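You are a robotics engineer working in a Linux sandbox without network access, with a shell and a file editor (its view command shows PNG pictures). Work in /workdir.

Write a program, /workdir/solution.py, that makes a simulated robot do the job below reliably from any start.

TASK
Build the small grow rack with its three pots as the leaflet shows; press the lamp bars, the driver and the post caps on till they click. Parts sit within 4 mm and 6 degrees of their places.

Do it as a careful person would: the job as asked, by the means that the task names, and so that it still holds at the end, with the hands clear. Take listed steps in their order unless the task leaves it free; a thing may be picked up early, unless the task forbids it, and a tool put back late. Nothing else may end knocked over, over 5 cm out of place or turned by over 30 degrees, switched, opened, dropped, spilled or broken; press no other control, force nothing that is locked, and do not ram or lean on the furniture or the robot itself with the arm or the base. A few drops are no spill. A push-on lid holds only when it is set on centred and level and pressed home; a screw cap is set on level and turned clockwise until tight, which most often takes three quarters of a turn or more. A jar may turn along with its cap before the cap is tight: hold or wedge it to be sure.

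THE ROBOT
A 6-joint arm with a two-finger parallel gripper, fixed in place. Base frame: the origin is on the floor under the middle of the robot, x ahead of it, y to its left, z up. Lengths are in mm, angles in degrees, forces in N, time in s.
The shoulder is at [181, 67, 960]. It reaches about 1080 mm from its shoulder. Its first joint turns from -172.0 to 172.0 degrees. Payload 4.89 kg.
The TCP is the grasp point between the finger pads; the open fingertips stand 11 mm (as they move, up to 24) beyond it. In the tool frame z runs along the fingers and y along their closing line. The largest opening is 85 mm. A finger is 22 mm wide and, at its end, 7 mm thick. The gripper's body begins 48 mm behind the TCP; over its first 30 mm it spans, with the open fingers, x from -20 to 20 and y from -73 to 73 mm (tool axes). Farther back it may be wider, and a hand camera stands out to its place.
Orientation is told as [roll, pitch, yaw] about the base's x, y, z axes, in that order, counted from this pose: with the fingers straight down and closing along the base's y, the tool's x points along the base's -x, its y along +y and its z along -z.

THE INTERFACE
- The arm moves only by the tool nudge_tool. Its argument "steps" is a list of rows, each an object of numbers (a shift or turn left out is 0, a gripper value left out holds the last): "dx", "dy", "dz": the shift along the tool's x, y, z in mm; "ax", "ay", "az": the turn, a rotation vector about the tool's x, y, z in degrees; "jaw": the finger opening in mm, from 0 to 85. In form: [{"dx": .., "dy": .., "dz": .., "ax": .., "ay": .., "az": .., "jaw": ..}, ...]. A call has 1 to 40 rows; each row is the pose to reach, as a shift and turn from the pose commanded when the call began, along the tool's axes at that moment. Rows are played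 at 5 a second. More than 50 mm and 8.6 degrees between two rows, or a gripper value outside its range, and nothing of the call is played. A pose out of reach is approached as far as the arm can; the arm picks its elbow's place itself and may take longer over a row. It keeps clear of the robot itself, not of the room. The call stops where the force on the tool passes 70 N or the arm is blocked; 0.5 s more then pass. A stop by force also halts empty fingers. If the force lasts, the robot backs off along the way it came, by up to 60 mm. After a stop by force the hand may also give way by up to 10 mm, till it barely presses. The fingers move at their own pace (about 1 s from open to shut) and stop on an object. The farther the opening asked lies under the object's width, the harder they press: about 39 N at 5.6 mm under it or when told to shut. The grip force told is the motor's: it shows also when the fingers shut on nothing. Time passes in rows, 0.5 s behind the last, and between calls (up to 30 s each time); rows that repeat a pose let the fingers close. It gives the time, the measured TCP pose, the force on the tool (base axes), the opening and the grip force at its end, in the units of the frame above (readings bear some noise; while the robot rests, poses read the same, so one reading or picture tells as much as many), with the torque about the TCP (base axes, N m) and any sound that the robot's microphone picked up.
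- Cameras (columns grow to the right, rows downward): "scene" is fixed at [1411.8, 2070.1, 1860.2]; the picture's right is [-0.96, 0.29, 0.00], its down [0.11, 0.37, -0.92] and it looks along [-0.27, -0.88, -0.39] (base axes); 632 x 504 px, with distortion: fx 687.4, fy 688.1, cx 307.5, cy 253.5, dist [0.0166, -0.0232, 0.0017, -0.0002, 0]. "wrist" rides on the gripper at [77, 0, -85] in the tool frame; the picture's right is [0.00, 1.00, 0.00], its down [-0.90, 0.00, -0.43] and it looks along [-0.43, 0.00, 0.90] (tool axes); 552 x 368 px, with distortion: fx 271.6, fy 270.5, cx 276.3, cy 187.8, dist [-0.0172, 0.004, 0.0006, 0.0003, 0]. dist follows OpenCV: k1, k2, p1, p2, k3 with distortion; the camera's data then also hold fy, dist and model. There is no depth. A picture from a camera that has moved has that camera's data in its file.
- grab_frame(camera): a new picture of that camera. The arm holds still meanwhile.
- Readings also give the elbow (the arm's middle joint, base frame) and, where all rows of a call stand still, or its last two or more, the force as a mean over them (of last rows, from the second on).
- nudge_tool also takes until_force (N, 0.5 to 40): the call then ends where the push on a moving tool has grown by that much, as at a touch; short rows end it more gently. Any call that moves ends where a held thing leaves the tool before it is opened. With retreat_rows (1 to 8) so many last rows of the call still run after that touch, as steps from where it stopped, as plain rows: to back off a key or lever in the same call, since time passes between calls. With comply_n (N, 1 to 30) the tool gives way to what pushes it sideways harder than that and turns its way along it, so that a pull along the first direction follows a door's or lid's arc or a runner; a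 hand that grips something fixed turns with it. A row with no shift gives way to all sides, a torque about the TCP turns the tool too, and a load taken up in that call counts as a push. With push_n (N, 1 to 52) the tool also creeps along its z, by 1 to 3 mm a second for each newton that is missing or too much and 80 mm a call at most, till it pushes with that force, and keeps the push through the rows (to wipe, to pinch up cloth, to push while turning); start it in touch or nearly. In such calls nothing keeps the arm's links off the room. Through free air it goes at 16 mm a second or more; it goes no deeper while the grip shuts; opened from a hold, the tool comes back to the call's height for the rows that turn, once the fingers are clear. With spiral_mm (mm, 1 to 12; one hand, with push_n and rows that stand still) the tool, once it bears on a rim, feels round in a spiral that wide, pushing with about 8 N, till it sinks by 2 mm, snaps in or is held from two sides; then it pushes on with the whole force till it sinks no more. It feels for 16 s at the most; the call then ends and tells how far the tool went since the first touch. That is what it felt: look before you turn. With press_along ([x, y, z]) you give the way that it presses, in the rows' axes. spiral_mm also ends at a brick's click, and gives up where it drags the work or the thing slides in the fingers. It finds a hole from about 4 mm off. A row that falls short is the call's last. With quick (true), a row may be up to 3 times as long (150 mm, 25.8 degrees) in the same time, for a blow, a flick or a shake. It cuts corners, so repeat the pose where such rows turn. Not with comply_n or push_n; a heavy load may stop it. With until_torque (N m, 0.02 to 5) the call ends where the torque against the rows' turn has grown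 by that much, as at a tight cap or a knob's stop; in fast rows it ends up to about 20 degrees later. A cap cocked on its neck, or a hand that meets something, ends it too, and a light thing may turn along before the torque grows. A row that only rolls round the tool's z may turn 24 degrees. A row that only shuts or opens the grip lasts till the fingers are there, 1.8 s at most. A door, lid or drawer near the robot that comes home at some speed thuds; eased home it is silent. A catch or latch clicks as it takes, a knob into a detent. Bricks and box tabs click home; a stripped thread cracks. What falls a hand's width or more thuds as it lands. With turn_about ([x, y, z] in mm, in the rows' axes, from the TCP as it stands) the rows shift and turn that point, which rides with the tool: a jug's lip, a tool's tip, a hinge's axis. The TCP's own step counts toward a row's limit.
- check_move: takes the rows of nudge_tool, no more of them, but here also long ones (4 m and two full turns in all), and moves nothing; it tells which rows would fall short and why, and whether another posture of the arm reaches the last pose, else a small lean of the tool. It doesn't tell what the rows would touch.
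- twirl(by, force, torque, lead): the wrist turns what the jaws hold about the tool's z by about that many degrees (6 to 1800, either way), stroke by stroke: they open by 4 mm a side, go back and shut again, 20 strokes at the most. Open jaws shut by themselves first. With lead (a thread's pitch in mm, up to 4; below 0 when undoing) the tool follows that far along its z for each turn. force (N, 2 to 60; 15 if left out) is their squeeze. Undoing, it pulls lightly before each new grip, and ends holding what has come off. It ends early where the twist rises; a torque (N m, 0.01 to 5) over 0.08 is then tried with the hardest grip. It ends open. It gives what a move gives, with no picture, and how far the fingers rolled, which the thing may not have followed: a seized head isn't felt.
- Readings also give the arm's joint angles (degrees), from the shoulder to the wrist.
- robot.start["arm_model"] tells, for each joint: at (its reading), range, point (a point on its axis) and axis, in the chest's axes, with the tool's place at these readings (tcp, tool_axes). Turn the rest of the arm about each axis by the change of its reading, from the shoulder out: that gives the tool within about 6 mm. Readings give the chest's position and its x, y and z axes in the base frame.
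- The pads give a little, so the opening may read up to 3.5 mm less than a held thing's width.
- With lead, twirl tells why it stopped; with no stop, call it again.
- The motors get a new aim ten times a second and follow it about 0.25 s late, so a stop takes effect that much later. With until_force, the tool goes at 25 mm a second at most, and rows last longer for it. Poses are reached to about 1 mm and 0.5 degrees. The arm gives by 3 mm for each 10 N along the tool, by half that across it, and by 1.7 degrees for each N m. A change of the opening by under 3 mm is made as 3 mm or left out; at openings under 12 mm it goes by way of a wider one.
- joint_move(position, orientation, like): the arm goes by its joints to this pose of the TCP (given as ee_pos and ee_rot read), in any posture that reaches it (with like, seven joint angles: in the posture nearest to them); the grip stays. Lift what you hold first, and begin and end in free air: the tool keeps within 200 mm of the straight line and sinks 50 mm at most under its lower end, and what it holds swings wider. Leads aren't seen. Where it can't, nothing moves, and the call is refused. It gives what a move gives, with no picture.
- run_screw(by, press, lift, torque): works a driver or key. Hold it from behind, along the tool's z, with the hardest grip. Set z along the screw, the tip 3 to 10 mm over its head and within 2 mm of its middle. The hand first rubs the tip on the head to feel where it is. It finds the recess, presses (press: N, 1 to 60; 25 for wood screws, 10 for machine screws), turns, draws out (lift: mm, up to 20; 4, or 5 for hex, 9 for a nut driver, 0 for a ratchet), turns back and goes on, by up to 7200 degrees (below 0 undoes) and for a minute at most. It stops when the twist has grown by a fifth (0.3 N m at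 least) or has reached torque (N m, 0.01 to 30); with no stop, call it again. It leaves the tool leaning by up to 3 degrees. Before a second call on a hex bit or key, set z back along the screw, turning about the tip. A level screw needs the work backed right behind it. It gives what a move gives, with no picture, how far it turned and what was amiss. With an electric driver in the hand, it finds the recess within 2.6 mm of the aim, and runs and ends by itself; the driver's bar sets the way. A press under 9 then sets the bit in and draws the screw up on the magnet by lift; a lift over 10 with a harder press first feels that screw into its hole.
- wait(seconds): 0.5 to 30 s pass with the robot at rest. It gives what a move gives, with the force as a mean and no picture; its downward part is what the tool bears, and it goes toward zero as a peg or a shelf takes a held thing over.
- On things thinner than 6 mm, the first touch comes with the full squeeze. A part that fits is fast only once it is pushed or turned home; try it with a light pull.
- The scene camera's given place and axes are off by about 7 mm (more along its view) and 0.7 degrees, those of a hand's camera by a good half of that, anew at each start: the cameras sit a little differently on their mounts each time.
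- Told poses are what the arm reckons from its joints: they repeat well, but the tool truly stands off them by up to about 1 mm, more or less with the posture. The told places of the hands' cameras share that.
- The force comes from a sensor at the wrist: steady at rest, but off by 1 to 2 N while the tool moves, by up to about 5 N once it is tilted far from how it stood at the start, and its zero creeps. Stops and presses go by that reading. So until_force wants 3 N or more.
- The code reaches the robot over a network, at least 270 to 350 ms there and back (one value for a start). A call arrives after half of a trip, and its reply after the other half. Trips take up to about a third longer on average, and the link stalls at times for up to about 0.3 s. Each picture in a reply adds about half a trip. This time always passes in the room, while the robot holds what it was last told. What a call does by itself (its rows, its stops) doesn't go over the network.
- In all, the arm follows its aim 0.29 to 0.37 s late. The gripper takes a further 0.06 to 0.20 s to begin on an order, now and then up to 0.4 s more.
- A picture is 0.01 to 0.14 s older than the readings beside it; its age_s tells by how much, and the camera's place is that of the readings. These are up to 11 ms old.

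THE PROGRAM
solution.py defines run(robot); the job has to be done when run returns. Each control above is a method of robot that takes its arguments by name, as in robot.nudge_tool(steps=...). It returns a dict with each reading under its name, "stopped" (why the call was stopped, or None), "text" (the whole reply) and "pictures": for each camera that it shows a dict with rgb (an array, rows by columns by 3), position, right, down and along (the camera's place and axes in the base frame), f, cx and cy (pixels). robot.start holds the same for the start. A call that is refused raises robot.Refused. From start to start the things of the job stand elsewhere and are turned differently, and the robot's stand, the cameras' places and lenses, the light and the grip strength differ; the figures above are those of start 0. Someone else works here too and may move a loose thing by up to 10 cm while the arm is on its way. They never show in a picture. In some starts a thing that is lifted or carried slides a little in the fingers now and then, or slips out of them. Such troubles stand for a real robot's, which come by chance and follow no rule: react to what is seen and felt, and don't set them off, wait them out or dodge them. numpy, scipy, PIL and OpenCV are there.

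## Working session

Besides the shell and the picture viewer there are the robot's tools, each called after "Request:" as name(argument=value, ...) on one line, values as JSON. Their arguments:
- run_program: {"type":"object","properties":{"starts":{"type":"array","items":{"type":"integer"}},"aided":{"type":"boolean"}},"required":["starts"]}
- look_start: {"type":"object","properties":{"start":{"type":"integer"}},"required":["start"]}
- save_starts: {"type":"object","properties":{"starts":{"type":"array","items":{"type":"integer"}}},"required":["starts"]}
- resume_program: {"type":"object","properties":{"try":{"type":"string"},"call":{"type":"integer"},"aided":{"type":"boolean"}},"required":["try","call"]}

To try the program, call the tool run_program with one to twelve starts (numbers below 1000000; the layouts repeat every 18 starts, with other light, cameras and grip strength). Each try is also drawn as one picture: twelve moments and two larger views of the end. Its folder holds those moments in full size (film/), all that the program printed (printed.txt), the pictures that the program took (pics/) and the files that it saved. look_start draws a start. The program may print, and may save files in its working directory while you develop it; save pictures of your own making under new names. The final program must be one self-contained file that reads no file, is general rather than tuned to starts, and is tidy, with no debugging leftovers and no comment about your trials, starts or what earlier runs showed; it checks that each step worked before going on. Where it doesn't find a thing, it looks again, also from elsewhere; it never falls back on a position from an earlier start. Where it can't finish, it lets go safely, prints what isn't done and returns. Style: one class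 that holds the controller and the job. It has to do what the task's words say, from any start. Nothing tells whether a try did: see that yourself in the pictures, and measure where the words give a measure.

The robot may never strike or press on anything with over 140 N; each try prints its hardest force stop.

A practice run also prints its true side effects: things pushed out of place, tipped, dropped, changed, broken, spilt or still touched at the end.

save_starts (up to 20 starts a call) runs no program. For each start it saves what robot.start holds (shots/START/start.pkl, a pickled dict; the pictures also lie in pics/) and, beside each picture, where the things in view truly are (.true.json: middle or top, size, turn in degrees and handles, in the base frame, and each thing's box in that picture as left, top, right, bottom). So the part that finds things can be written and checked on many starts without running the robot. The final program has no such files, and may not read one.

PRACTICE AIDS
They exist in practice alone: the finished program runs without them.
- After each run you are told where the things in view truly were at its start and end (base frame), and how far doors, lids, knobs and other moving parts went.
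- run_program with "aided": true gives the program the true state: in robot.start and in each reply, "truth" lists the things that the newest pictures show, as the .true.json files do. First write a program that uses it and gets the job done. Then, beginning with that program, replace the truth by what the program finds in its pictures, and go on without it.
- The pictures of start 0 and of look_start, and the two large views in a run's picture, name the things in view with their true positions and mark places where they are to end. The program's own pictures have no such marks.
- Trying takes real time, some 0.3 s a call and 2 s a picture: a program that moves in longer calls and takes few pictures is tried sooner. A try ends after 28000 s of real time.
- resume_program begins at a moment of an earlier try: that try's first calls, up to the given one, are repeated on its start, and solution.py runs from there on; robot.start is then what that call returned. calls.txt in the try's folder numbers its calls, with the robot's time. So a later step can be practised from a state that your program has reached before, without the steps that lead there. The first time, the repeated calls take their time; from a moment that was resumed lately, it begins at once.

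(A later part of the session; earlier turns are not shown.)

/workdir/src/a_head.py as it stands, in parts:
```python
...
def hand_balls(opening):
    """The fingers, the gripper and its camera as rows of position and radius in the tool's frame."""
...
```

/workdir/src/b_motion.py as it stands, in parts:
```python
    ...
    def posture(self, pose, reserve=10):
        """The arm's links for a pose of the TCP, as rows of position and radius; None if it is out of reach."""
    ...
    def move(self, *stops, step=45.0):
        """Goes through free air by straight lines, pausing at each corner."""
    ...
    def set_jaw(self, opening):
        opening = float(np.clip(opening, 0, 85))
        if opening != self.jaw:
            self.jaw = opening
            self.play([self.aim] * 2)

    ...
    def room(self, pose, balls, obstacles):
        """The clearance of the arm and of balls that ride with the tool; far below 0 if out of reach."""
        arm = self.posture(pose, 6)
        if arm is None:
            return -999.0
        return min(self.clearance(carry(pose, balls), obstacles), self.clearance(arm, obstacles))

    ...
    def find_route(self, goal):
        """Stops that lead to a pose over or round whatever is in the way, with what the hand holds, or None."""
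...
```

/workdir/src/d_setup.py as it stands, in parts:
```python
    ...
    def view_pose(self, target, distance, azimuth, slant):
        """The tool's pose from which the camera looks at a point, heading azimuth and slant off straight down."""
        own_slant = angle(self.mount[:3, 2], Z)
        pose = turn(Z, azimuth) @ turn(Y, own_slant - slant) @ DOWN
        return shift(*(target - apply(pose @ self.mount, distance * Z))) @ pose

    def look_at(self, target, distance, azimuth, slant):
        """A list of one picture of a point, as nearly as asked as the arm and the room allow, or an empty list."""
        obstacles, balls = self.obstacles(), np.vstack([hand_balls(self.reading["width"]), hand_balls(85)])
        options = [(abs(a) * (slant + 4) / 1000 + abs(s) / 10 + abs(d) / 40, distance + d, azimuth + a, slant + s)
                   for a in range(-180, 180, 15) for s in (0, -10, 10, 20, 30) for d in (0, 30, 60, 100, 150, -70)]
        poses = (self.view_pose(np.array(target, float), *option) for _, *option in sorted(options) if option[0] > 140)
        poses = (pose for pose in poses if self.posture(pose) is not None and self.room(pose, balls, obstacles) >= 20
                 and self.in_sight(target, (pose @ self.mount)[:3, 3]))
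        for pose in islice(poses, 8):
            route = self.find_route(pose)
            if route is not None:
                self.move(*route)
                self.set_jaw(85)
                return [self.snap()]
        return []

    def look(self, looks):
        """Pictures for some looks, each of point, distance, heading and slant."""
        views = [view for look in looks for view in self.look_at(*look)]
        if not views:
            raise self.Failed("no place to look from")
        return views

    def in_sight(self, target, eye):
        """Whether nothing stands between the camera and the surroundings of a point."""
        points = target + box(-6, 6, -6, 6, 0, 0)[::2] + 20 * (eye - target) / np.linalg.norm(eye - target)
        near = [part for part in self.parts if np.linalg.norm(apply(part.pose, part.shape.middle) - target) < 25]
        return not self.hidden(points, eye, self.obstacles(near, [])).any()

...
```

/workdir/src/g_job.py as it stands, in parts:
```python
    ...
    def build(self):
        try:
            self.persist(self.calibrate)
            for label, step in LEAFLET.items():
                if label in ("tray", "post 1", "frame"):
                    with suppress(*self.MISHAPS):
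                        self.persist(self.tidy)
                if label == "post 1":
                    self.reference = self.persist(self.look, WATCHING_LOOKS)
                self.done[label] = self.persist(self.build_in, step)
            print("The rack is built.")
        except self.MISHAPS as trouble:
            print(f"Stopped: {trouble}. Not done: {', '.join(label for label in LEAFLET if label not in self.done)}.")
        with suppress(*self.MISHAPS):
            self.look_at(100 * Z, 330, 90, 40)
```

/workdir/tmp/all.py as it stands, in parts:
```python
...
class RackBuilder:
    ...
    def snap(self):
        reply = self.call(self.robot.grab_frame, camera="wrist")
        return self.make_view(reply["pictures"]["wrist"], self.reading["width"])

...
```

Request:
run_program(starts=[142,143,144,145,146,147,148,149,150,151,152,153])

```text
start 142: the program ran to its end; ended at 1224 s after 525 calls; force stops 0; side effects: none; picture: runs/059_start142/film.png
truly, at the start (base frame, mm): drip tray middle [307.0, -642.0, 757.0], turned -162.0 degrees; kale pot middle [480.0, -542.0, 780.0], turned -136.0 degrees; shiso pot middle [318.0, -410.0, 780.0], turned -135.0 degrees; radish pot middle [382.0, -474.0, 780.0], turned -132.0 degrees; chrome post middle [675.0, -60.0, 835.0], turned -135.0 degrees; tapered collar middle [222.0, -402.0, 758.0], turned -111.0 degrees; chrome post middle [721.0, -106.0, 835.0], turned -135.0 degrees; tapered collar middle [364.0, -330.0, 758.0], turned -3.0 degrees; chrome post middle [767.0, -152.0, 835.0], turned -135.0 degrees; tapered collar middle [426.0, -409.0, 758.0], turned -135.0 degrees; chrome post middle [813.0, -198.0, 835.0], turned -135.0 degrees; tapered collar middle [468.0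, -451.0, 758.0], turned -135.0 degrees; lamp frame middle [916.0, -37.0, 760.0], turned -42.0 degrees; lamp bar middle [523.0, -212.0, 763.0], turned -135.0 degrees; lamp bar middle [484.0, -173.0, 763.0], turned -135.0 degrees; clip-on driver middle [537.0, -499.0, 762.0], turned 132.0 degrees
truly, at the end (base frame, mm): drip tray middle [617.0, -304.0, 782.0], turned -135.0 degrees; kale pot middle [669.0, -252.0, 808.0], turned -135.0 degrees; shiso pot middle [617.0, -304.0, 808.0], turned 135.0 degrees; radish pot middle [565.0, -356.0, 808.0], turned 135.0 degrees; chrome post middle [667.0, -165.0, 841.0], turned -135.0 degrees; tapered collar middle [667.0, -165.0, 901.0], turned -112.0 degrees; chrome post middle [476.0, -356.0, 841.0], turned -135.0 degrees; chrome post middle [755.0, -252.0, 841.0], turned -135.0 degrees; tapered collar middle [476.0, -356.0, 901.0], turned -118.0 degrees; chrome post middle [563.0, -443.0, 841.0], turned -135.0 degrees; lamp frame middle [615.0, -304.0, 906.0], turned 45.0 degrees; lamp bar middle [640.0, -330.0, 920.0], turned -135.0 degrees; lamp bar middle [590.0, -279.0, 920.0], turned -135.0 degrees; clip-on driver middle [615.0, -304.0, 926.0], turned 45.0 degrees; post cap middle [476.0, -356.0, 926.0], turned -137.0 degrees; post cap middle [667.0, -165.0, 926.0], turned 78.0 degrees
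The rack is built.

start 143: the program ran to its end; ended at 1216 s after 504 calls; force stops 0; side effects: none; picture: runs/059_start143/film.png
truly, at the start (base frame, mm): drip tray middle [344.0, -646.0, 758.0], turned 141.0 degrees; kale pot middle [470.0, -599.0, 780.0], turned 22.0 degrees; shiso pot middle [334.0, -407.0, 780.0], turned -140.0 degrees; radish pot middle [417.0, -509.0, 780.0], turned -132.0 degrees; chrome post middle [711.0, -95.0, 835.0], turned -135.0 degrees; tapered collar middle [376.0, -359.0, 758.0], turned -135.0 degrees; chrome post middle [757.0, -141.0, 835.0], turned -135.0 degrees; tapered collar middle [419.0, -402.0, 758.0], turned -135.0 degrees; chrome post middle [803.0, -187.0, 835.0], turned -135.0 degrees; tapered collar middle [291.0, -489.0, 758.0], turned 77.0 degrees; chrome post middle [849.0, -233.0, 835.0], turned -135.0 degrees; tapered collar middle [503.0, -486.0, 758.0], turned -135.0 degrees; lamp frame middle [859.0, -60.0, 760.0], turned -45.0 degrees; lamp bar middle [559.0, -247.0, 763.0], turned -135.0 degrees; lamp bar middle [448.0, -202.0, 748.0], turned -136.0 degrees; clip-on driver middle [568.0, -561.0, 762.0], turned 20.0 degrees
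truly, at the end (base frame, mm): drip tray middle [650.0, -338.0, 782.0], turned -135.0 degrees; kale pot middle [701.0, -286.0, 808.0], turned 45.0 degrees; shiso pot middle [649.0, -337.0, 808.0], turned -46.0 degrees; radish pot middle [597.0, -389.0, 808.0], turned -45.0 degrees; chrome post middle [702.0, -200.0, 841.0], turned -135.0 degrees; chrome post middle [511.0, -391.0, 841.0], turned -135.0 degrees; tapered collar middle [511.0, -391.0, 901.0], turned -133.0 degrees; chrome post middle [790.0, -288.0, 841.0], turned -135.0 degrees; tapered collar middle [702.0, -200.0, 901.0], turned 77.0 degrees; chrome post middle [599.0, -479.0, 841.0], turned -135.0 degrees; lamp frame middle [650.0, -339.0, 906.0], turned -135.0 degrees; lamp bar middle [676.0, -365.0, 920.0], turned -135.0 degrees; lamp bar middle [625.0, -314.0, 920.0], turned -135.0 degrees; clip-on driver middle [650.0, -339.0, 926.0], turned 45.0 degrees; post cap middle [511.0, -391.0, 926.0], turned -89.0 degrees; post cap middle [702.0, -201.0, 926.0], turned 94.0 degrees
The rack is built.

start 144: the program ran to its end; ended at 1375 s after 554 calls; force stops 0; side effects: none; picture: runs/059_start144/film.png
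truly, at the start (base frame, mm): drip tray middle [437.0, -655.0, 756.0], turned -125.0 degrees; kale pot middle [622.0, -573.0, 780.0], turned -138.0 degrees; shiso pot middle [495.0, -445.0, 780.0], turned -135.0 degrees; radish pot middle [453.0, -393.0, 780.0], turned -44.0 degrees; chrome post middle [852.0, -95.0, 835.0], turned -135.0 degrees; tapered collar middle [479.0, -337.0, 758.0], turned 85.0 degrees; chrome post middle [898.0, -141.0, 835.0], turned -135.0 degrees; tapered collar middle [560.0, -402.0, 758.0], turned -135.0 degrees; chrome post middle [944.0, -187.0, 835.0], turned -135.0 degrees; tapered collar middle [616.0, -442.0, 758.0], turned 63.0 degrees; chrome post middle [990.0, -233.0, 835.0], turned -135.0 degrees; tapered collar middle [518.0, -508.0, 758.0], turned -110.0 degrees; lamp frame middle [1059.0, -30.0, 760.0], turned 71.0 degrees; lamp bar middle [700.0, -247.0, 763.0], turned -135.0 degrees; lamp bar middle [671.0, -127.0, 754.0], turned 53.0 degrees; clip-on driver middle [693.0, -537.0, 762.0], turned -45.0 degrees
truly, at the end (base frame, mm): drip tray middle [792.0, -340.0, 782.0], turned 45.0 degrees; kale pot middle [844.0, -287.0, 808.0], turned -135.0 degrees; shiso pot middle [792.0, -339.0, 808.0], turned -45.0 degrees; radish pot middle [740.0, -391.0, 808.0], turned 45.0 degrees; chrome post middle [844.0, -200.0, 841.0], turned -135.0 degrees; chrome post middle [653.0, -391.0, 841.0], turned -135.0 degrees; tapered collar middle [653.0, -391.0, 901.0], turned -135.0 degrees; chrome post middle [931.0, -288.0, 841.0], turned -135.0 degrees; chrome post middle [741.0, -479.0, 841.0], turned -165.0 degrees; tapered collar middle [844.0, -200.0, 902.0], turned -110.0 degrees; lamp frame middle [792.0, -340.0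, 906.0], turned -135.0 degrees; lamp bar middle [817.0, -365.0, 920.0], turned 45.0 degrees; lamp bar middle [766.0, -314.0, 920.0], turned 45.0 degrees; clip-on driver middle [792.0, -340.0, 926.0], turned -135.0 degrees; post cap middle [741.0, -479.0, 926.0], turned -106.0 degrees; post cap middle [931.0, -287.0, 926.0], turned 20.0 degrees
The rack is built.

start 145: the program ran to its end; ended at 1226 s after 505 calls; force stops 0; side effects: none; picture: runs/059_start145/film.png
truly, at the start (base frame, mm): drip tray middle [376.0, -544.0, 758.0], turned 93.0 degrees; kale pot middle [516.0, -467.0, 780.0], turned -138.0 degrees; shiso pot middle [378.0, -320.0, 780.0], turned -12.0 degrees; radish pot middle [439.0, -385.0, 780.0], turned 98.0 degrees; chrome post middle [746.0, 11.0, 835.0], turned -135.0 degrees; tapered collar middle [312.0, -388.0, 758.0], turned 126.0 degrees; chrome post middle [792.0, -35.0, 835.0], turned -135.0 degrees; tapered collar middle [290.0, -344.0, 758.0], turned -47.0 degrees; chrome post middle [838.0, -81.0, 835.0], turned -135.0 degrees; tapered collar middle [496.0, -338.0, 758.0], turned -135.0 degrees; chrome post middle [884.0, -127.0, 835.0], turned -135.0 degrees; tapered collar middle [539.0, -380.0, 758.0], turned -135.0 degrees; lamp frame middle [943.0, 129.0, 760.0], turned 171.0 degrees; lamp bar middle [578.0, -144.0, 763.0], turned 42.0 degrees; lamp bar middle [581.0, 10.0, 748.0], turned 49.0 degrees; clip-on driver middle [608.0, -430.0, 762.0], turned -70.0 degrees
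truly, at the end (base frame, mm): drip tray middle [687.0, -233.0, 782.0], turned -135.0 degrees; kale pot middle [738.0, -181.0, 808.0], turned -135.0 degrees; shiso pot middle [686.0, -233.0, 808.0], turned 45.0 degrees; radish pot middle [635.0, -285.0, 808.0], turned -135.0 degrees; chrome post middle [738.0, -94.0, 841.0], turned -135.0 degrees; chrome post middle [547.0, -285.0, 841.0], turned -135.0 degrees; tapered collar middle [738.0, -94.0, 902.0], turned -47.0 degrees; chrome post middle [826.0, -181.0, 841.0], turned -135.0 degrees; tapered collar middle [546.0, -285.0, 901.0], turned -120.0 degrees; chrome post middle [634.0, -373.0, 841.0], turned -135.0 degrees; lamp frame middle [686.0, -234.0, 906.0], turned -135.0 degrees; lamp bar middle [711.0, -259.0, 920.0], turned 45.0 degrees; lamp bar middle [660.0, -208.0, 920.0], turned -135.0 degrees; clip-on driver middle [686.0, -234.0, 926.0], turned -135.0 degrees; post cap middle [634.0, -373.0, 926.0], turned -143.0 degrees; post cap middle [826.0, -181.0, 926.0], turned 56.0 degrees
The rack is built.

start 146: the program ran to its end; ended at 1435 s after 562 calls; force stops 0; side effects: none; picture: runs/059_start146/film.png
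truly, at the start (base frame, mm): drip tray middle [276.0, -690.0, 756.0], turned -31.0 degrees; kale pot middle [443.0, -634.0, 780.0], turned 136.0 degrees; shiso pot middle [327.0, -499.0, 780.0], turned 55.0 degrees; radish pot middle [382.0, -544.0, 780.0], turned -132.0 degrees; chrome post middle [675.0, -131.0, 835.0], turned -135.0 degrees; tapered collar middle [274.0, -543.0, 758.0], turned 137.0 degrees; chrome post middle [721.0, -177.0, 835.0], turned -135.0 degrees; tapered collar middle [396.0, -380.0, 758.0], turned 136.0 degrees; chrome post middle [767.0, -223.0, 835.0], turned -135.0 degrees; tapered collar middle [219.0, -499.0, 758.0], turned -63.0 degrees; chrome post middle [813.0, -269.0, 835.0], turned -135.0 degrees; tapered collar middle [468.0, -522.0, 758.0], turned -135.0 degrees; lamp frame middle [890.0, -44.0, 760.0], turned 172.0 degrees; lamp bar middle [523.0, -283.0, 763.0], turned -135.0 degrees; lamp bar middle [458.0, -170.0, 750.0], turned 50.0 degrees; clip-on driver middle [516.0, -573.0, 762.0], turned -45.0 degrees
truly, at the end (base frame, mm): drip tray middle [615.0, -374.0, 782.0], turned 45.0 degrees; kale pot middle [666.0, -322.0, 808.0], turned 135.0 degrees; shiso pot middle [615.0, -374.0, 808.0], turned 135.0 degrees; radish pot middle [563.0, -425.0, 808.0], turned -45.0 degrees; chrome post middle [667.0, -236.0, 841.0], turned -135.0 degrees; chrome post middle [476.0, -427.0, 841.0], turned -134.0 degrees; tapered collar middle [476.0, -427.0, 901.0], turned 137.0 degrees; chrome post middle [754.0, -323.0, 841.0], turned -135.0 degrees; tapered collar middle [667.0, -236.0, 901.0], turned -62.0 degrees; chrome post middle [564.0, -514.0, 841.0], turned -135.0 degrees; lamp frame middle [615.0, -375.0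, 906.0], turned 45.0 degrees; lamp bar middle [641.0, -400.0, 920.0], turned -135.0 degrees; lamp bar middle [590.0, -349.0, 920.0], turned 45.0 degrees; clip-on driver middle [615.0, -375.0, 926.0], turned -135.0 degrees; post cap middle [476.0, -427.0, 926.0], turned -94.0 degrees; post cap middle [754.0, -323.0, 926.0], turned -130.0 degrees
Trying again: stopped in row 8: the held thing left the tool.
The rack is built.

start 147: the program ran to its end; ended at 1316 s after 527 calls; force stops 0; side effects: none; picture: runs/059_start147/film.png
truly, at the start (base frame, mm): drip tray middle [363.0, -557.0, 756.0], turned -36.0 degrees; kale pot middle [528.0, -507.0, 780.0], turned 86.0 degrees; shiso pot middle [309.0, -366.0, 780.0], turned 159.0 degrees; radish pot middle [452.0, -385.0, 780.0], turned -137.0 degrees; chrome post middle [746.0, 11.0, 835.0], turned -135.0 degrees; tapered collar middle [412.0, -253.0, 758.0], turned -135.0 degrees; chrome post middle [792.0, -35.0, 835.0], turned -135.0 degrees; tapered collar middle [445.0, -223.0, 758.0], turned 59.0 degrees; chrome post middle [838.0, -81.0, 835.0], turned -135.0 degrees; tapered collar middle [496.0, -338.0, 758.0], turned -135.0 degrees; chrome post middle [884.0, -127.0, 835.0], turned -135.0 degrees; tapered collar middle [385.0, -347.0, 758.0], turned 24.0 degrees; lamp frame middle [940.0, 119.0, 760.0], turned 13.0 degrees; lamp bar middle [594.0, -141.0, 763.0], turned -135.0 degrees; lamp bar middle [555.0, -103.0, 763.0], turned -135.0 degrees; clip-on driver middle [573.0, -421.0, 762.0], turned 30.0 degrees
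truly, at the end (base frame, mm): drip tray middle [687.0, -234.0, 782.0], turned 45.0 degrees; kale pot middle [739.0, -182.0, 808.0], turned 45.0 degrees; shiso pot middle [686.0, -234.0, 808.0], turned -136.0 degrees; radish pot middle [635.0, -285.0, 808.0], turned -46.0 degrees; chrome post middle [738.0, -94.0, 841.0], turned -135.0 degrees; chrome post middle [546.0, -285.0, 841.0], turned -135.0 degrees; tapered collar middle [546.0, -285.0, 901.0], turned 30.0 degrees; chrome post middle [825.0, -182.0, 841.0], turned -135.0 degrees; chrome post middle [634.0, -373.0, 841.0], turned -136.0 degrees; tapered collar middle [738.0, -94.0, 901.0], turned 24.0 degrees; lamp frame middle [686.0, -233.0, 906.0], turned -135.0 degrees; lamp bar middle [712.0, -258.0, 920.0], turned 45.0 degrees; lamp bar middle [661.0, -208.0, 920.0], turned 45.0 degrees; clip-on driver middle [686.0, -233.0, 926.0], turned 45.0 degrees; post cap middle [546.0, -285.0, 926.0], turned -25.0 degrees; post cap middle [738.0, -94.0, 926.0], turned -118.0 degrees
Trying again: the radish pot isn't where it was seen.
The rack is built.

start 148: the program ran to its end; ended at 1337 s after 545 calls; force stops 0; side effects: none; picture: runs/059_start148/film.png
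truly, at the start (base frame, mm): drip tray middle [464.0, -673.0, 758.0], turned 105.0 degrees; kale pot middle [587.0, -608.0, 780.0], turned -138.0 degrees; shiso pot middle [436.0, -470.0, 780.0], turned 40.0 degrees; radish pot middle [538.0, -547.0, 780.0], turned 106.0 degrees; chrome post middle [817.0, -131.0, 835.0], turned -135.0 degrees; tapered collar middle [482.0, -395.0, 758.0], turned -135.0 degrees; chrome post middle [863.0, -177.0, 835.0], turned -135.0 degrees; tapered collar middle [538.0, -433.0, 758.0], turned 55.0 degrees; chrome post middle [909.0, -223.0, 835.0], turned -135.0 degrees; tapered collar middle [567.0, -479.0, 758.0], turned -135.0 degrees; chrome post middle [955.0, -269.0, 835.0], turned -135.0 degrees; tapered collar middle [610.0, -522.0, 758.0], turned -135.0 degrees; lamp frame middle [1022.0, -22.0, 760.0], turned 134.0 degrees; lamp bar middle [665.0, -283.0, 763.0], turned -135.0 degrees; lamp bar middle [626.0, -244.0, 763.0], turned -135.0 degrees; clip-on driver middle [658.0, -573.0, 762.0], turned -45.0 degrees
truly, at the end (base frame, mm): drip tray middle [757.0, -374.0, 782.0], turned -135.0 degrees; kale pot middle [809.0, -323.0, 808.0], turned -136.0 degrees; shiso pot middle [756.0, -373.0, 808.0], turned -45.0 degrees; radish pot middle [704.0, -425.0, 808.0], turned 45.0 degrees; chrome post middle [808.0, -235.0, 841.0], turned -135.0 degrees; tapered collar middle [808.0, -235.0, 901.0], turned -164.0 degrees; chrome post middle [617.0, -426.0, 841.0], turned -135.0 degrees; chrome post middle [896.0, -323.0, 841.0], turned -135.0 degrees; tapered collar middle [617.0, -426.0, 901.0], turned -119.0 degrees; chrome post middle [705.0, -514.0, 841.0], turned -135.0 degrees; lamp frame middle [757.0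, -375.0, 906.0], turned 45.0 degrees; lamp bar middle [782.0, -400.0, 920.0], turned -135.0 degrees; lamp bar middle [731.0, -349.0, 920.0], turned -135.0 degrees; clip-on driver middle [757.0, -375.0, 926.0], turned -135.0 degrees; post cap middle [705.0, -514.0, 926.0], turned -113.0 degrees; post cap middle [896.0, -323.0, 926.0], turned 94.0 degrees
Trying again: the fingers met something on their way to the collar.
The rack is built.

start 149: the program ran to its end; ended at 1364 s after 534 calls; force stops 0; side effects: none; picture: runs/059_start149/film.png
truly, at the start (base frame, mm): drip tray middle [340.0, -549.0, 756.0], turned -21.0 degrees; kale pot middle [532.0, -487.0, 780.0], turned 178.0 degrees; shiso pot middle [389.0, -339.0, 780.0], turned -135.0 degrees; radish pot middle [453.0, -403.0, 780.0], turned -132.0 degrees; chrome post middle [746.0, 11.0, 835.0], turned -135.0 degrees; tapered collar middle [412.0, -253.0, 758.0], turned -135.0 degrees; chrome post middle [792.0, -35.0, 835.0], turned -135.0 degrees; tapered collar middle [454.0, -296.0, 758.0], turned -135.0 degrees; chrome post middle [838.0, -81.0, 835.0], turned -135.0 degrees; tapered collar middle [496.0, -338.0, 758.0], turned -135.0 degrees; chrome post middle [884.0, -127.0, 835.0], turned -135.0 degrees; tapered collar middle [524.0, -375.0, 758.0], turned -70.0 degrees; lamp frame middle [908.0, 98.0, 760.0], turned 47.0 degrees; lamp bar middle [594.0, -141.0, 763.0], turned -135.0 degrees; lamp bar middle [444.0, -114.0, 750.0], turned 46.0 degrees; clip-on driver middle [587.0, -431.0, 762.0], turned -45.0 degrees
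truly, at the end (base frame, mm): drip tray middle [685.0, -234.0, 782.0], turned 45.0 degrees; kale pot middle [737.0, -183.0, 808.0], turned 135.0 degrees; shiso pot middle [684.0, -235.0, 808.0], turned -45.0 degrees; radish pot middle [632.0, -286.0, 808.0], turned -45.0 degrees; chrome post middle [738.0, -94.0, 841.0], turned -136.0 degrees; tapered collar middle [737.0, -94.0, 901.0], turned -160.0 degrees; chrome post middle [547.0, -285.0, 841.0], turned -135.0 degrees; chrome post middle [825.0, -182.0, 841.0], turned -135.0 degrees; tapered collar middle [546.0, -285.0, 901.0], turned -153.0 degrees; chrome post middle [634.0, -373.0, 841.0], turned -140.0 degrees; lamp frame middle [686.0, -233.0, 906.0], turned -135.0 degrees; lamp bar middle [711.0, -258.0, 920.0], turned 45.0 degrees; lamp bar middle [660.0, -207.0, 920.0], turned 45.0 degrees; clip-on driver middle [686.0, -233.0, 926.0], turned -135.0 degrees; post cap middle [634.0, -373.0, 926.0], turned -105.0 degrees; post cap middle [825.0, -182.0, 926.0], turned 83.0 degrees
The rack is built.

start 150: the program ran to its end; ended at 1463 s after 601 calls; force stops 0; side effects: none; picture: runs/059_start150/film.png
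truly, at the start (base frame, mm): drip tray middle [263.0, -628.0, 758.0], turned -47.0 degrees; kale pot middle [376.0, -600.0, 780.0], turned -151.0 degrees; shiso pot middle [248.0, -397.0, 780.0], turned -65.0 degrees; radish pot middle [327.0, -472.0, 780.0], turned -41.0 degrees; chrome post middle [640.0, -95.0, 835.0], turned -135.0 degrees; tapered collar middle [311.0, -325.0, 758.0], turned -27.0 degrees; chrome post middle [686.0, -141.0, 835.0], turned -135.0 degrees; tapered collar middle [187.0, -433.0, 758.0], turned -152.0 degrees; chrome post middle [732.0, -187.0, 835.0], turned -135.0 degrees; tapered collar middle [357.0, -531.0, 758.0], turned 29.0 degrees; chrome post middle [778.0, -233.0, 835.0], turned -135.0 degrees; lamp frame middle [816.0, 23.0, 760.0], turned -74.0 degrees; lamp bar middle [488.0, -247.0, 763.0], turned -135.0 degrees; lamp bar middle [454.0, -116.0, 750.0], turned -136.0 degrees; clip-on driver middle [481.0, -537.0, 762.0], turned -45.0 degrees; post cap middle [366.0, -355.0, 756.0], turned -25.0 degrees
truly, at the end (base frame, mm): drip tray middle [580.0, -339.0, 782.0], turned 45.0 degrees; kale pot middle [632.0, -287.0, 808.0], turned -135.0 degrees; shiso pot middle [579.0, -340.0, 808.0], turned 45.0 degrees; radish pot middle [527.0, -390.0, 808.0], turned 45.0 degrees; chrome post middle [632.0, -200.0, 841.0], turned -135.0 degrees; tapered collar middle [441.0, -391.0, 901.0], turned -27.0 degrees; chrome post middle [440.0, -391.0, 841.0], turned -135.0 degrees; tapered collar middle [632.0, -200.0, 901.0], turned -146.0 degrees; chrome post middle [719.0, -288.0, 841.0], turned -135.0 degrees; chrome post middle [528.0, -479.0, 841.0], turned -135.0 degrees; lamp frame middle [580.0, -339.0, 906.0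], turned -135.0 degrees; lamp bar middle [606.0, -365.0, 920.0], turned -135.0 degrees; lamp bar middle [555.0, -314.0, 920.0], turned 45.0 degrees; clip-on driver middle [580.0, -339.0, 926.0], turned -135.0 degrees; post cap middle [440.0, -391.0, 926.0], turned -14.0 degrees; post cap middle [632.0, -201.0, 926.0], turned 74.0 degrees
Trying again: stopped in row 4: the held thing left the tool.
Trying again: the cap isn't where it was seen.
The rack is built.

start 151: the program ran to its end; ended at 1416 s after 563 calls; force stops 0; side effects: none; picture: runs/059_start151/film.png
truly, at the start (base frame, mm): drip tray middle [373.0, -701.0, 757.0], turned 52.0 degrees; kale pot middle [544.0, -610.0, 780.0], turned -129.0 degrees; shiso pot middle [389.0, -481.0, 780.0], turned -135.0 degrees; radish pot middle [452.0, -545.0, 780.0], turned -132.0 degrees; chrome post middle [746.0, -131.0, 835.0], turned -135.0 degrees; tapered collar middle [286.0, -559.0, 758.0], turned 37.0 degrees; chrome post middle [792.0, -177.0, 835.0], turned -135.0 degrees; chrome post middle [838.0, -223.0, 835.0], turned -135.0 degrees; tapered collar middle [496.0, -480.0, 758.0], turned -135.0 degrees; chrome post middle [884.0, -269.0, 835.0], turned -135.0 degrees; lamp frame middle [929.0, -30.0, 760.0], turned 151.0 degrees; lamp bar middle [594.0, -283.0, 763.0], turned -135.0 degrees; lamp bar middle [555.0, -244.0, 763.0], turned -135.0 degrees; clip-on driver middle [587.0, -573.0, 762.0], turned -45.0 degrees; post cap middle [316.0, -441.0, 756.0], turned -140.0 degrees; post cap middle [707.0, -177.0, 756.0], turned -135.0 degrees
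truly, at the end (base frame, mm): drip tray middle [687.0, -375.0, 782.0], turned -135.0 degrees; kale pot middle [739.0, -323.0, 808.0], turned -45.0 degrees; shiso pot middle [687.0, -374.0, 808.0], turned -45.0 degrees; radish pot middle [634.0, -426.0, 808.0], turned -45.0 degrees; chrome post middle [738.0, -235.0, 841.0], turned -135.0 degrees; tapered collar middle [737.0, -235.0, 901.0], turned 35.0 degrees; chrome post middle [546.0, -426.0, 841.0], turned -134.0 degrees; chrome post middle [825.0, -323.0, 841.0], turned -135.0 degrees; tapered collar middle [546.0, -427.0, 901.0], turned -120.0 degrees; chrome post middle [634.0, -514.0, 841.0], turned -135.0 degrees; lamp frame middle [686.0, -375.0, 906.0], turned 45.0 degrees; lamp bar middle [711.0, -400.0, 920.0], turned -135.0 degrees; lamp bar middle [660.0, -349.0, 920.0], turned -135.0 degrees; clip-on driver middle [686.0, -375.0, 926.0], turned -135.0 degrees; post cap middle [738.0, -235.0, 926.0], turned 147.0 degrees; post cap middle [826.0, -323.0, 926.0], turned -166.0 degrees
Trying again: the radish pot isn't where it was seen.
The rack is built.

start 152: the program ran to its end; ended at 1316 s after 531 calls; force stops 0; side effects: none; picture: runs/059_start152/film.png
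truly, at the start (base frame, mm): drip tray middle [363.0, -626.0, 756.0], turned -44.0 degrees; kale pot middle [534.0, -559.0, 780.0], turned 118.0 degrees; shiso pot middle [333.0, -363.0, 780.0], turned -82.0 degrees; radish pot middle [424.0, -436.0, 780.0], turned 33.0 degrees; chrome post middle [746.0, -60.0, 835.0], turned -135.0 degrees; tapered collar middle [412.0, -324.0, 758.0], turned -135.0 degrees; chrome post middle [792.0, -106.0, 835.0], turned -135.0 degrees; tapered collar middle [454.0, -366.0, 758.0], turned -135.0 degrees; chrome post middle [838.0, -152.0, 835.0], turned -135.0 degrees; tapered collar middle [496.0, -409.0, 758.0], turned -135.0 degrees; chrome post middle [884.0, -198.0, 835.0], turned -135.0 degrees; tapered collar middle [539.0, -451.0, 758.0], turned -135.0 degrees; lamp frame middle [889.0, -33.0, 760.0], turned 141.0 degrees; lamp bar middle [594.0, -212.0, 763.0], turned -135.0 degrees; lamp bar middle [555.0, -173.0, 763.0], turned -135.0 degrees; clip-on driver middle [591.0, -485.0, 762.0], turned -155.0 degrees
truly, at the end (base frame, mm): drip tray middle [687.0, -303.0, 782.0], turned 45.0 degrees; kale pot middle [738.0, -251.0, 808.0], turned 135.0 degrees; shiso pot middle [687.0, -302.0, 808.0], turned 45.0 degrees; radish pot middle [634.0, -354.0, 808.0], turned 135.0 degrees; chrome post middle [737.0, -165.0, 841.0], turned -135.0 degrees; tapered collar middle [737.0, -165.0, 901.0], turned -136.0 degrees; chrome post middle [547.0, -356.0, 841.0], turned -134.0 degrees; chrome post middle [825.0, -253.0, 841.0], turned -135.0 degrees; tapered collar middle [547.0, -356.0, 901.0], turned -121.0 degrees; chrome post middle [634.0, -444.0, 841.0], turned -135.0 degrees; lamp frame middle [686.0, -304.0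, 906.0], turned 45.0 degrees; lamp bar middle [711.0, -330.0, 920.0], turned 45.0 degrees; lamp bar middle [660.0, -279.0, 920.0], turned 45.0 degrees; clip-on driver middle [686.0, -304.0, 926.0], turned -135.0 degrees; post cap middle [634.0, -443.0, 926.0], turned -137.0 degrees; post cap middle [737.0, -165.0, 926.0], turned -164.0 degrees
The rack is built.

start 153: the program ran to its end; ended at 1281 s after 521 calls; force stops 0; side effects: none; picture: runs/059_start153/film.png
truly, at the start (base frame, mm): drip tray middle [477.0, -610.0, 758.0], turned -21.0 degrees; kale pot middle [638.0, -581.0, 780.0], turned -63.0 degrees; shiso pot middle [461.0, -397.0, 780.0], turned 23.0 degrees; radish pot middle [557.0, -491.0, 780.0], turned -112.0 degrees; chrome post middle [852.0, -95.0, 835.0], turned -135.0 degrees; tapered collar middle [494.0, -322.0, 758.0], turned -120.0 degrees; chrome post middle [898.0, -141.0, 835.0], turned -135.0 degrees; tapered collar middle [525.0, -366.0, 758.0], turned 92.0 degrees; chrome post middle [944.0, -187.0, 835.0], turned -135.0 degrees; tapered collar middle [602.0, -444.0, 758.0], turned -135.0 degrees; chrome post middle [990.0, -233.0, 835.0], turned -135.0 degrees; tapered collar middle [645.0, -486.0, 758.0], turned -135.0 degrees; lamp frame middle [1010.0, 3.0, 760.0], turned 114.0 degrees; lamp bar middle [700.0, -247.0, 763.0], turned -135.0 degrees; lamp bar middle [630.0, -231.0, 763.0], turned 35.0 degrees; clip-on driver middle [693.0, -537.0, 762.0], turned -45.0 degrees
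truly, at the end (base frame, mm): drip tray middle [793.0, -341.0, 782.0], turned 45.0 degrees; kale pot middle [845.0, -289.0, 808.0], turned -45.0 degrees; shiso pot middle [793.0, -341.0, 808.0], turned 135.0 degrees; radish pot middle [741.0, -392.0, 808.0], turned -45.0 degrees; chrome post middle [844.0, -200.0, 841.0], turned -135.0 degrees; tapered collar middle [844.0, -200.0, 902.0], turned -119.0 degrees; chrome post middle [653.0, -391.0, 841.0], turned -135.0 degrees; chrome post middle [931.0, -287.0, 841.0], turned -135.0 degrees; tapered collar middle [653.0, -392.0, 901.0], turned -121.0 degrees; chrome post middle [740.0, -479.0, 841.0], turned -165.0 degrees; lamp frame middle [792.0, -340.0, 906.0], turned 45.0 degrees; lamp bar middle [818.0, -365.0, 920.0], turned 45.0 degrees; lamp bar middle [767.0, -314.0, 920.0], turned 45.0 degrees; clip-on driver middle [792.0, -340.0, 926.0], turned -135.0 degrees; post cap middle [932.0, -287.0, 926.0], turned 167.0 degrees; post cap middle [653.0, -391.0, 926.0], turned -2.0 degrees
The rack is built.
```

View /workdir/runs/059_start150/film.png

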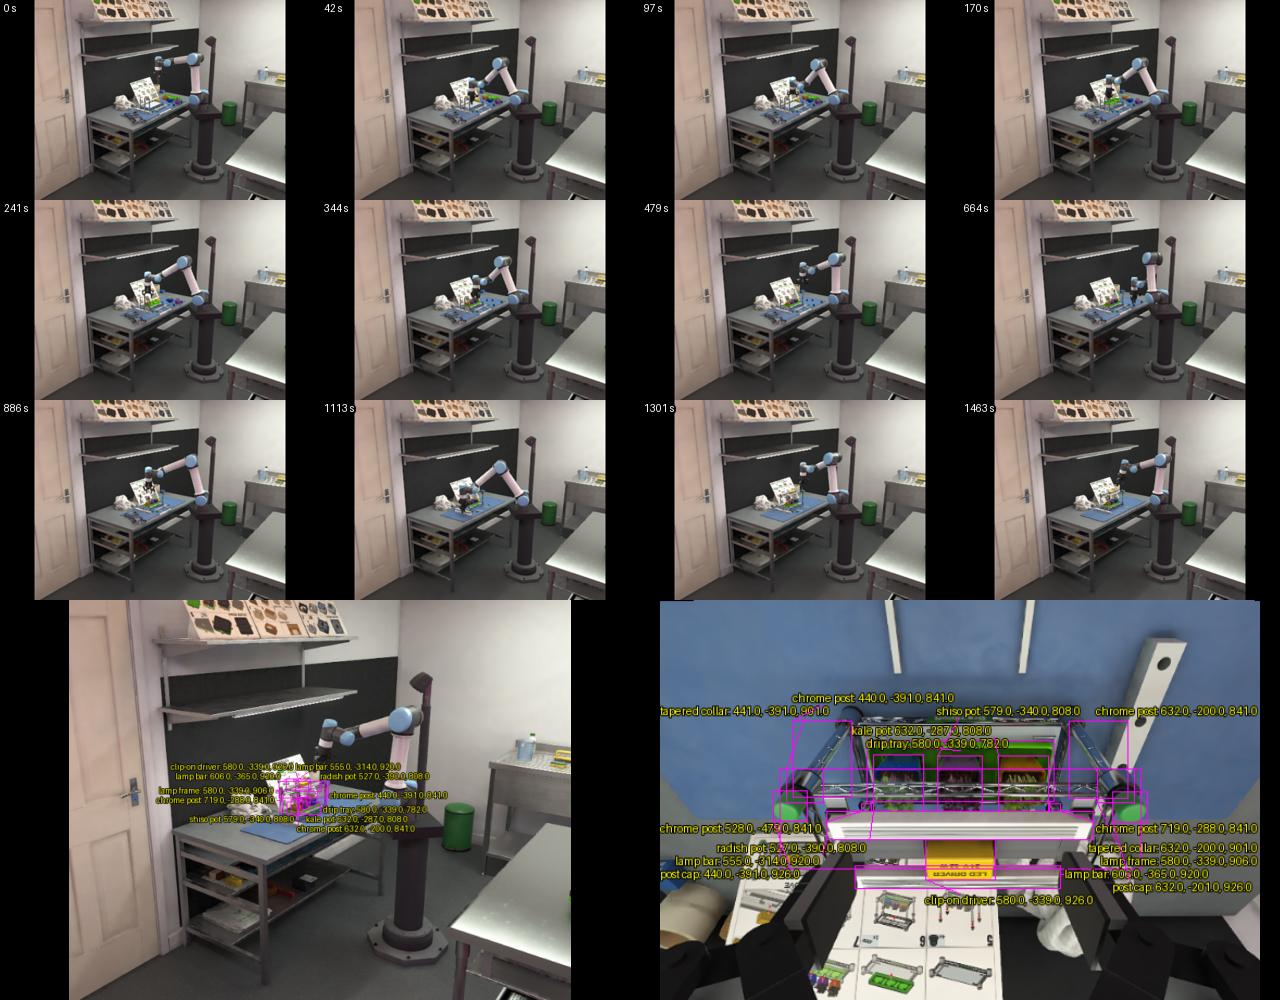

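```bash
cd /workdir; ls runs/059_start150 runs/059_start150/film; ls runs/059_start150/pics | tail -4; cat runs/059_start150/printed.txt; tail -3 runs/059_start150/calls.txt
```

```text
runs/059_start150:
calls.txt
film
film.png
pics
printed.txt
solution.py

runs/059_start150/film:
00_0s.png
01_42s.png
02_97s.png
03_170s.png
04_241s.png
05_344s.png
06_479s.png
07_664s.png
08_886s.png
09_1113s.png
10_1301s.png
11_1463s.png
648_wrist.json
648_wrist.png
659_wrist.json
659_wrist.png
Trying again: stopped in row 4: the held thing left the tool.
Trying again: the cap isn't where it was seen.
The rack is built.
599 1460.0 s nudge_tool
600 1462.1 s nudge_tool
601 1462.6 s grab_frame
```

```bash
cd /workdir; cat > dev/ends.py <<'E'
import sys,glob,cv2,numpy as np
run=sys.argv[1]; ims=[]
for d in sorted(glob.glob(f'runs/{run}_start*')):
    p=sorted(glob.glob(d+'/pics/*_wrist.png'),key=lambda s:int(s.split('/')[-1].split('_')[0]))[-1]
    im=cv2.imread(p)[60:300,90:460].copy()
    cv2.putText(im,d.split('start')[-1],(3,16),0,0.6,(0,255,255),2); ims.append(im)
while len(ims)%3: ims.append(0*ims[0])
cv2.imwrite('tmp/ends.png',np.vstack([np.hstack(ims[i:i+3]) for i in range(0,len(ims),3)]))
E
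python3 dev/ends.py 059
```

```text
(no output)
```

View /workdir/tmp/ends.png

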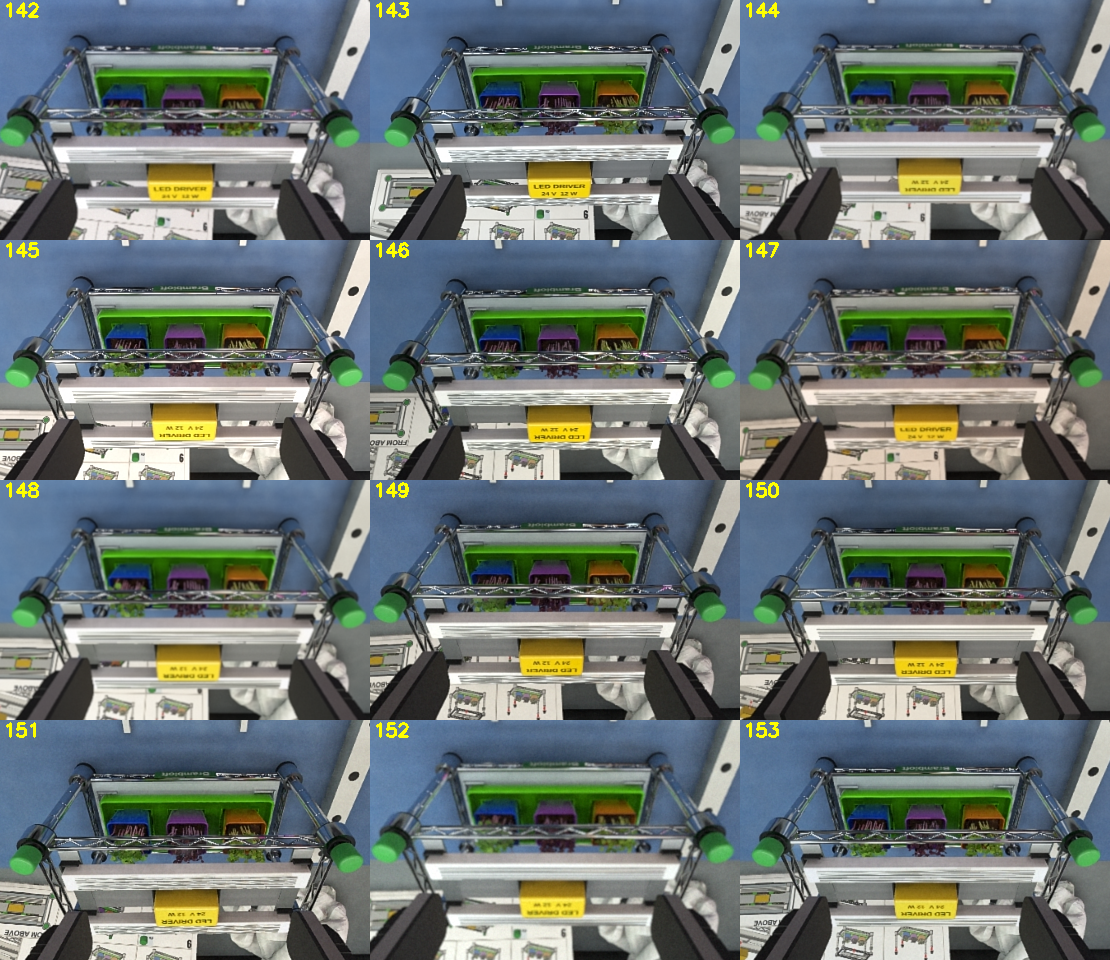

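```bash
cd /workdir; python3 - <<'E'
p='src/d_setup.py'
s=open(p).read()
old=s[s.index('    def look_at(self'):s.index('    def look(self, looks)')]
new='''    def stand_off(self, target, distance, azimuth, slant):
        """Turns the camera on a point, as nearly as asked as the arm and the room allow. Tells whether it could."""
        obstacles, balls = self.obstacles(), np.vstack([hand_balls(self.reading["width"]), hand_balls(85)])
        options = [(abs(a) * (slant + 4) / 1000 + abs(s) / 10 + abs(d) / 40, distance + d, azimuth + a, slant + s)
                   for a in range(-180, 180, 15) for s in (0, -10, 10, 20, 30) for d in (0, 30, 60, 100, 150, -70)]
        poses = (self.view_pose(np.array(target, float), *option) for _, *option in sorted(options) if option[0] > 140)
        poses = (pose for pose in poses if self.posture(pose) is not None and self.room(pose, balls, obstacles) >= 20
                 and self.in_sight(target, (pose @ self.mount)[:3, 3]))
        for pose in islice(poses, 8):
            route = self.find_route(pose)
            if route is not None:
                self.move(*route)
                self.set_jaw(85)
                return True
        return False

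    def look_at(self, *look):
        """A list of one picture for a look, or an empty list."""
        return [self.snap()] if self.stand_off(*look) else []

'''
open(p,'w').write(s.replace(old,new))
p='src/g_job.py'
s=open(p).read()
s=s.replace("self.look_at(100 * Z, 330, 90, 40)","self.stand_off(100 * Z, 330, 90, 40)")
open(p,'w').write(s)
E
cat dev/job.py | head -20; dev/build.sh
```

```text
def job(b, rec):
    b.build()
```

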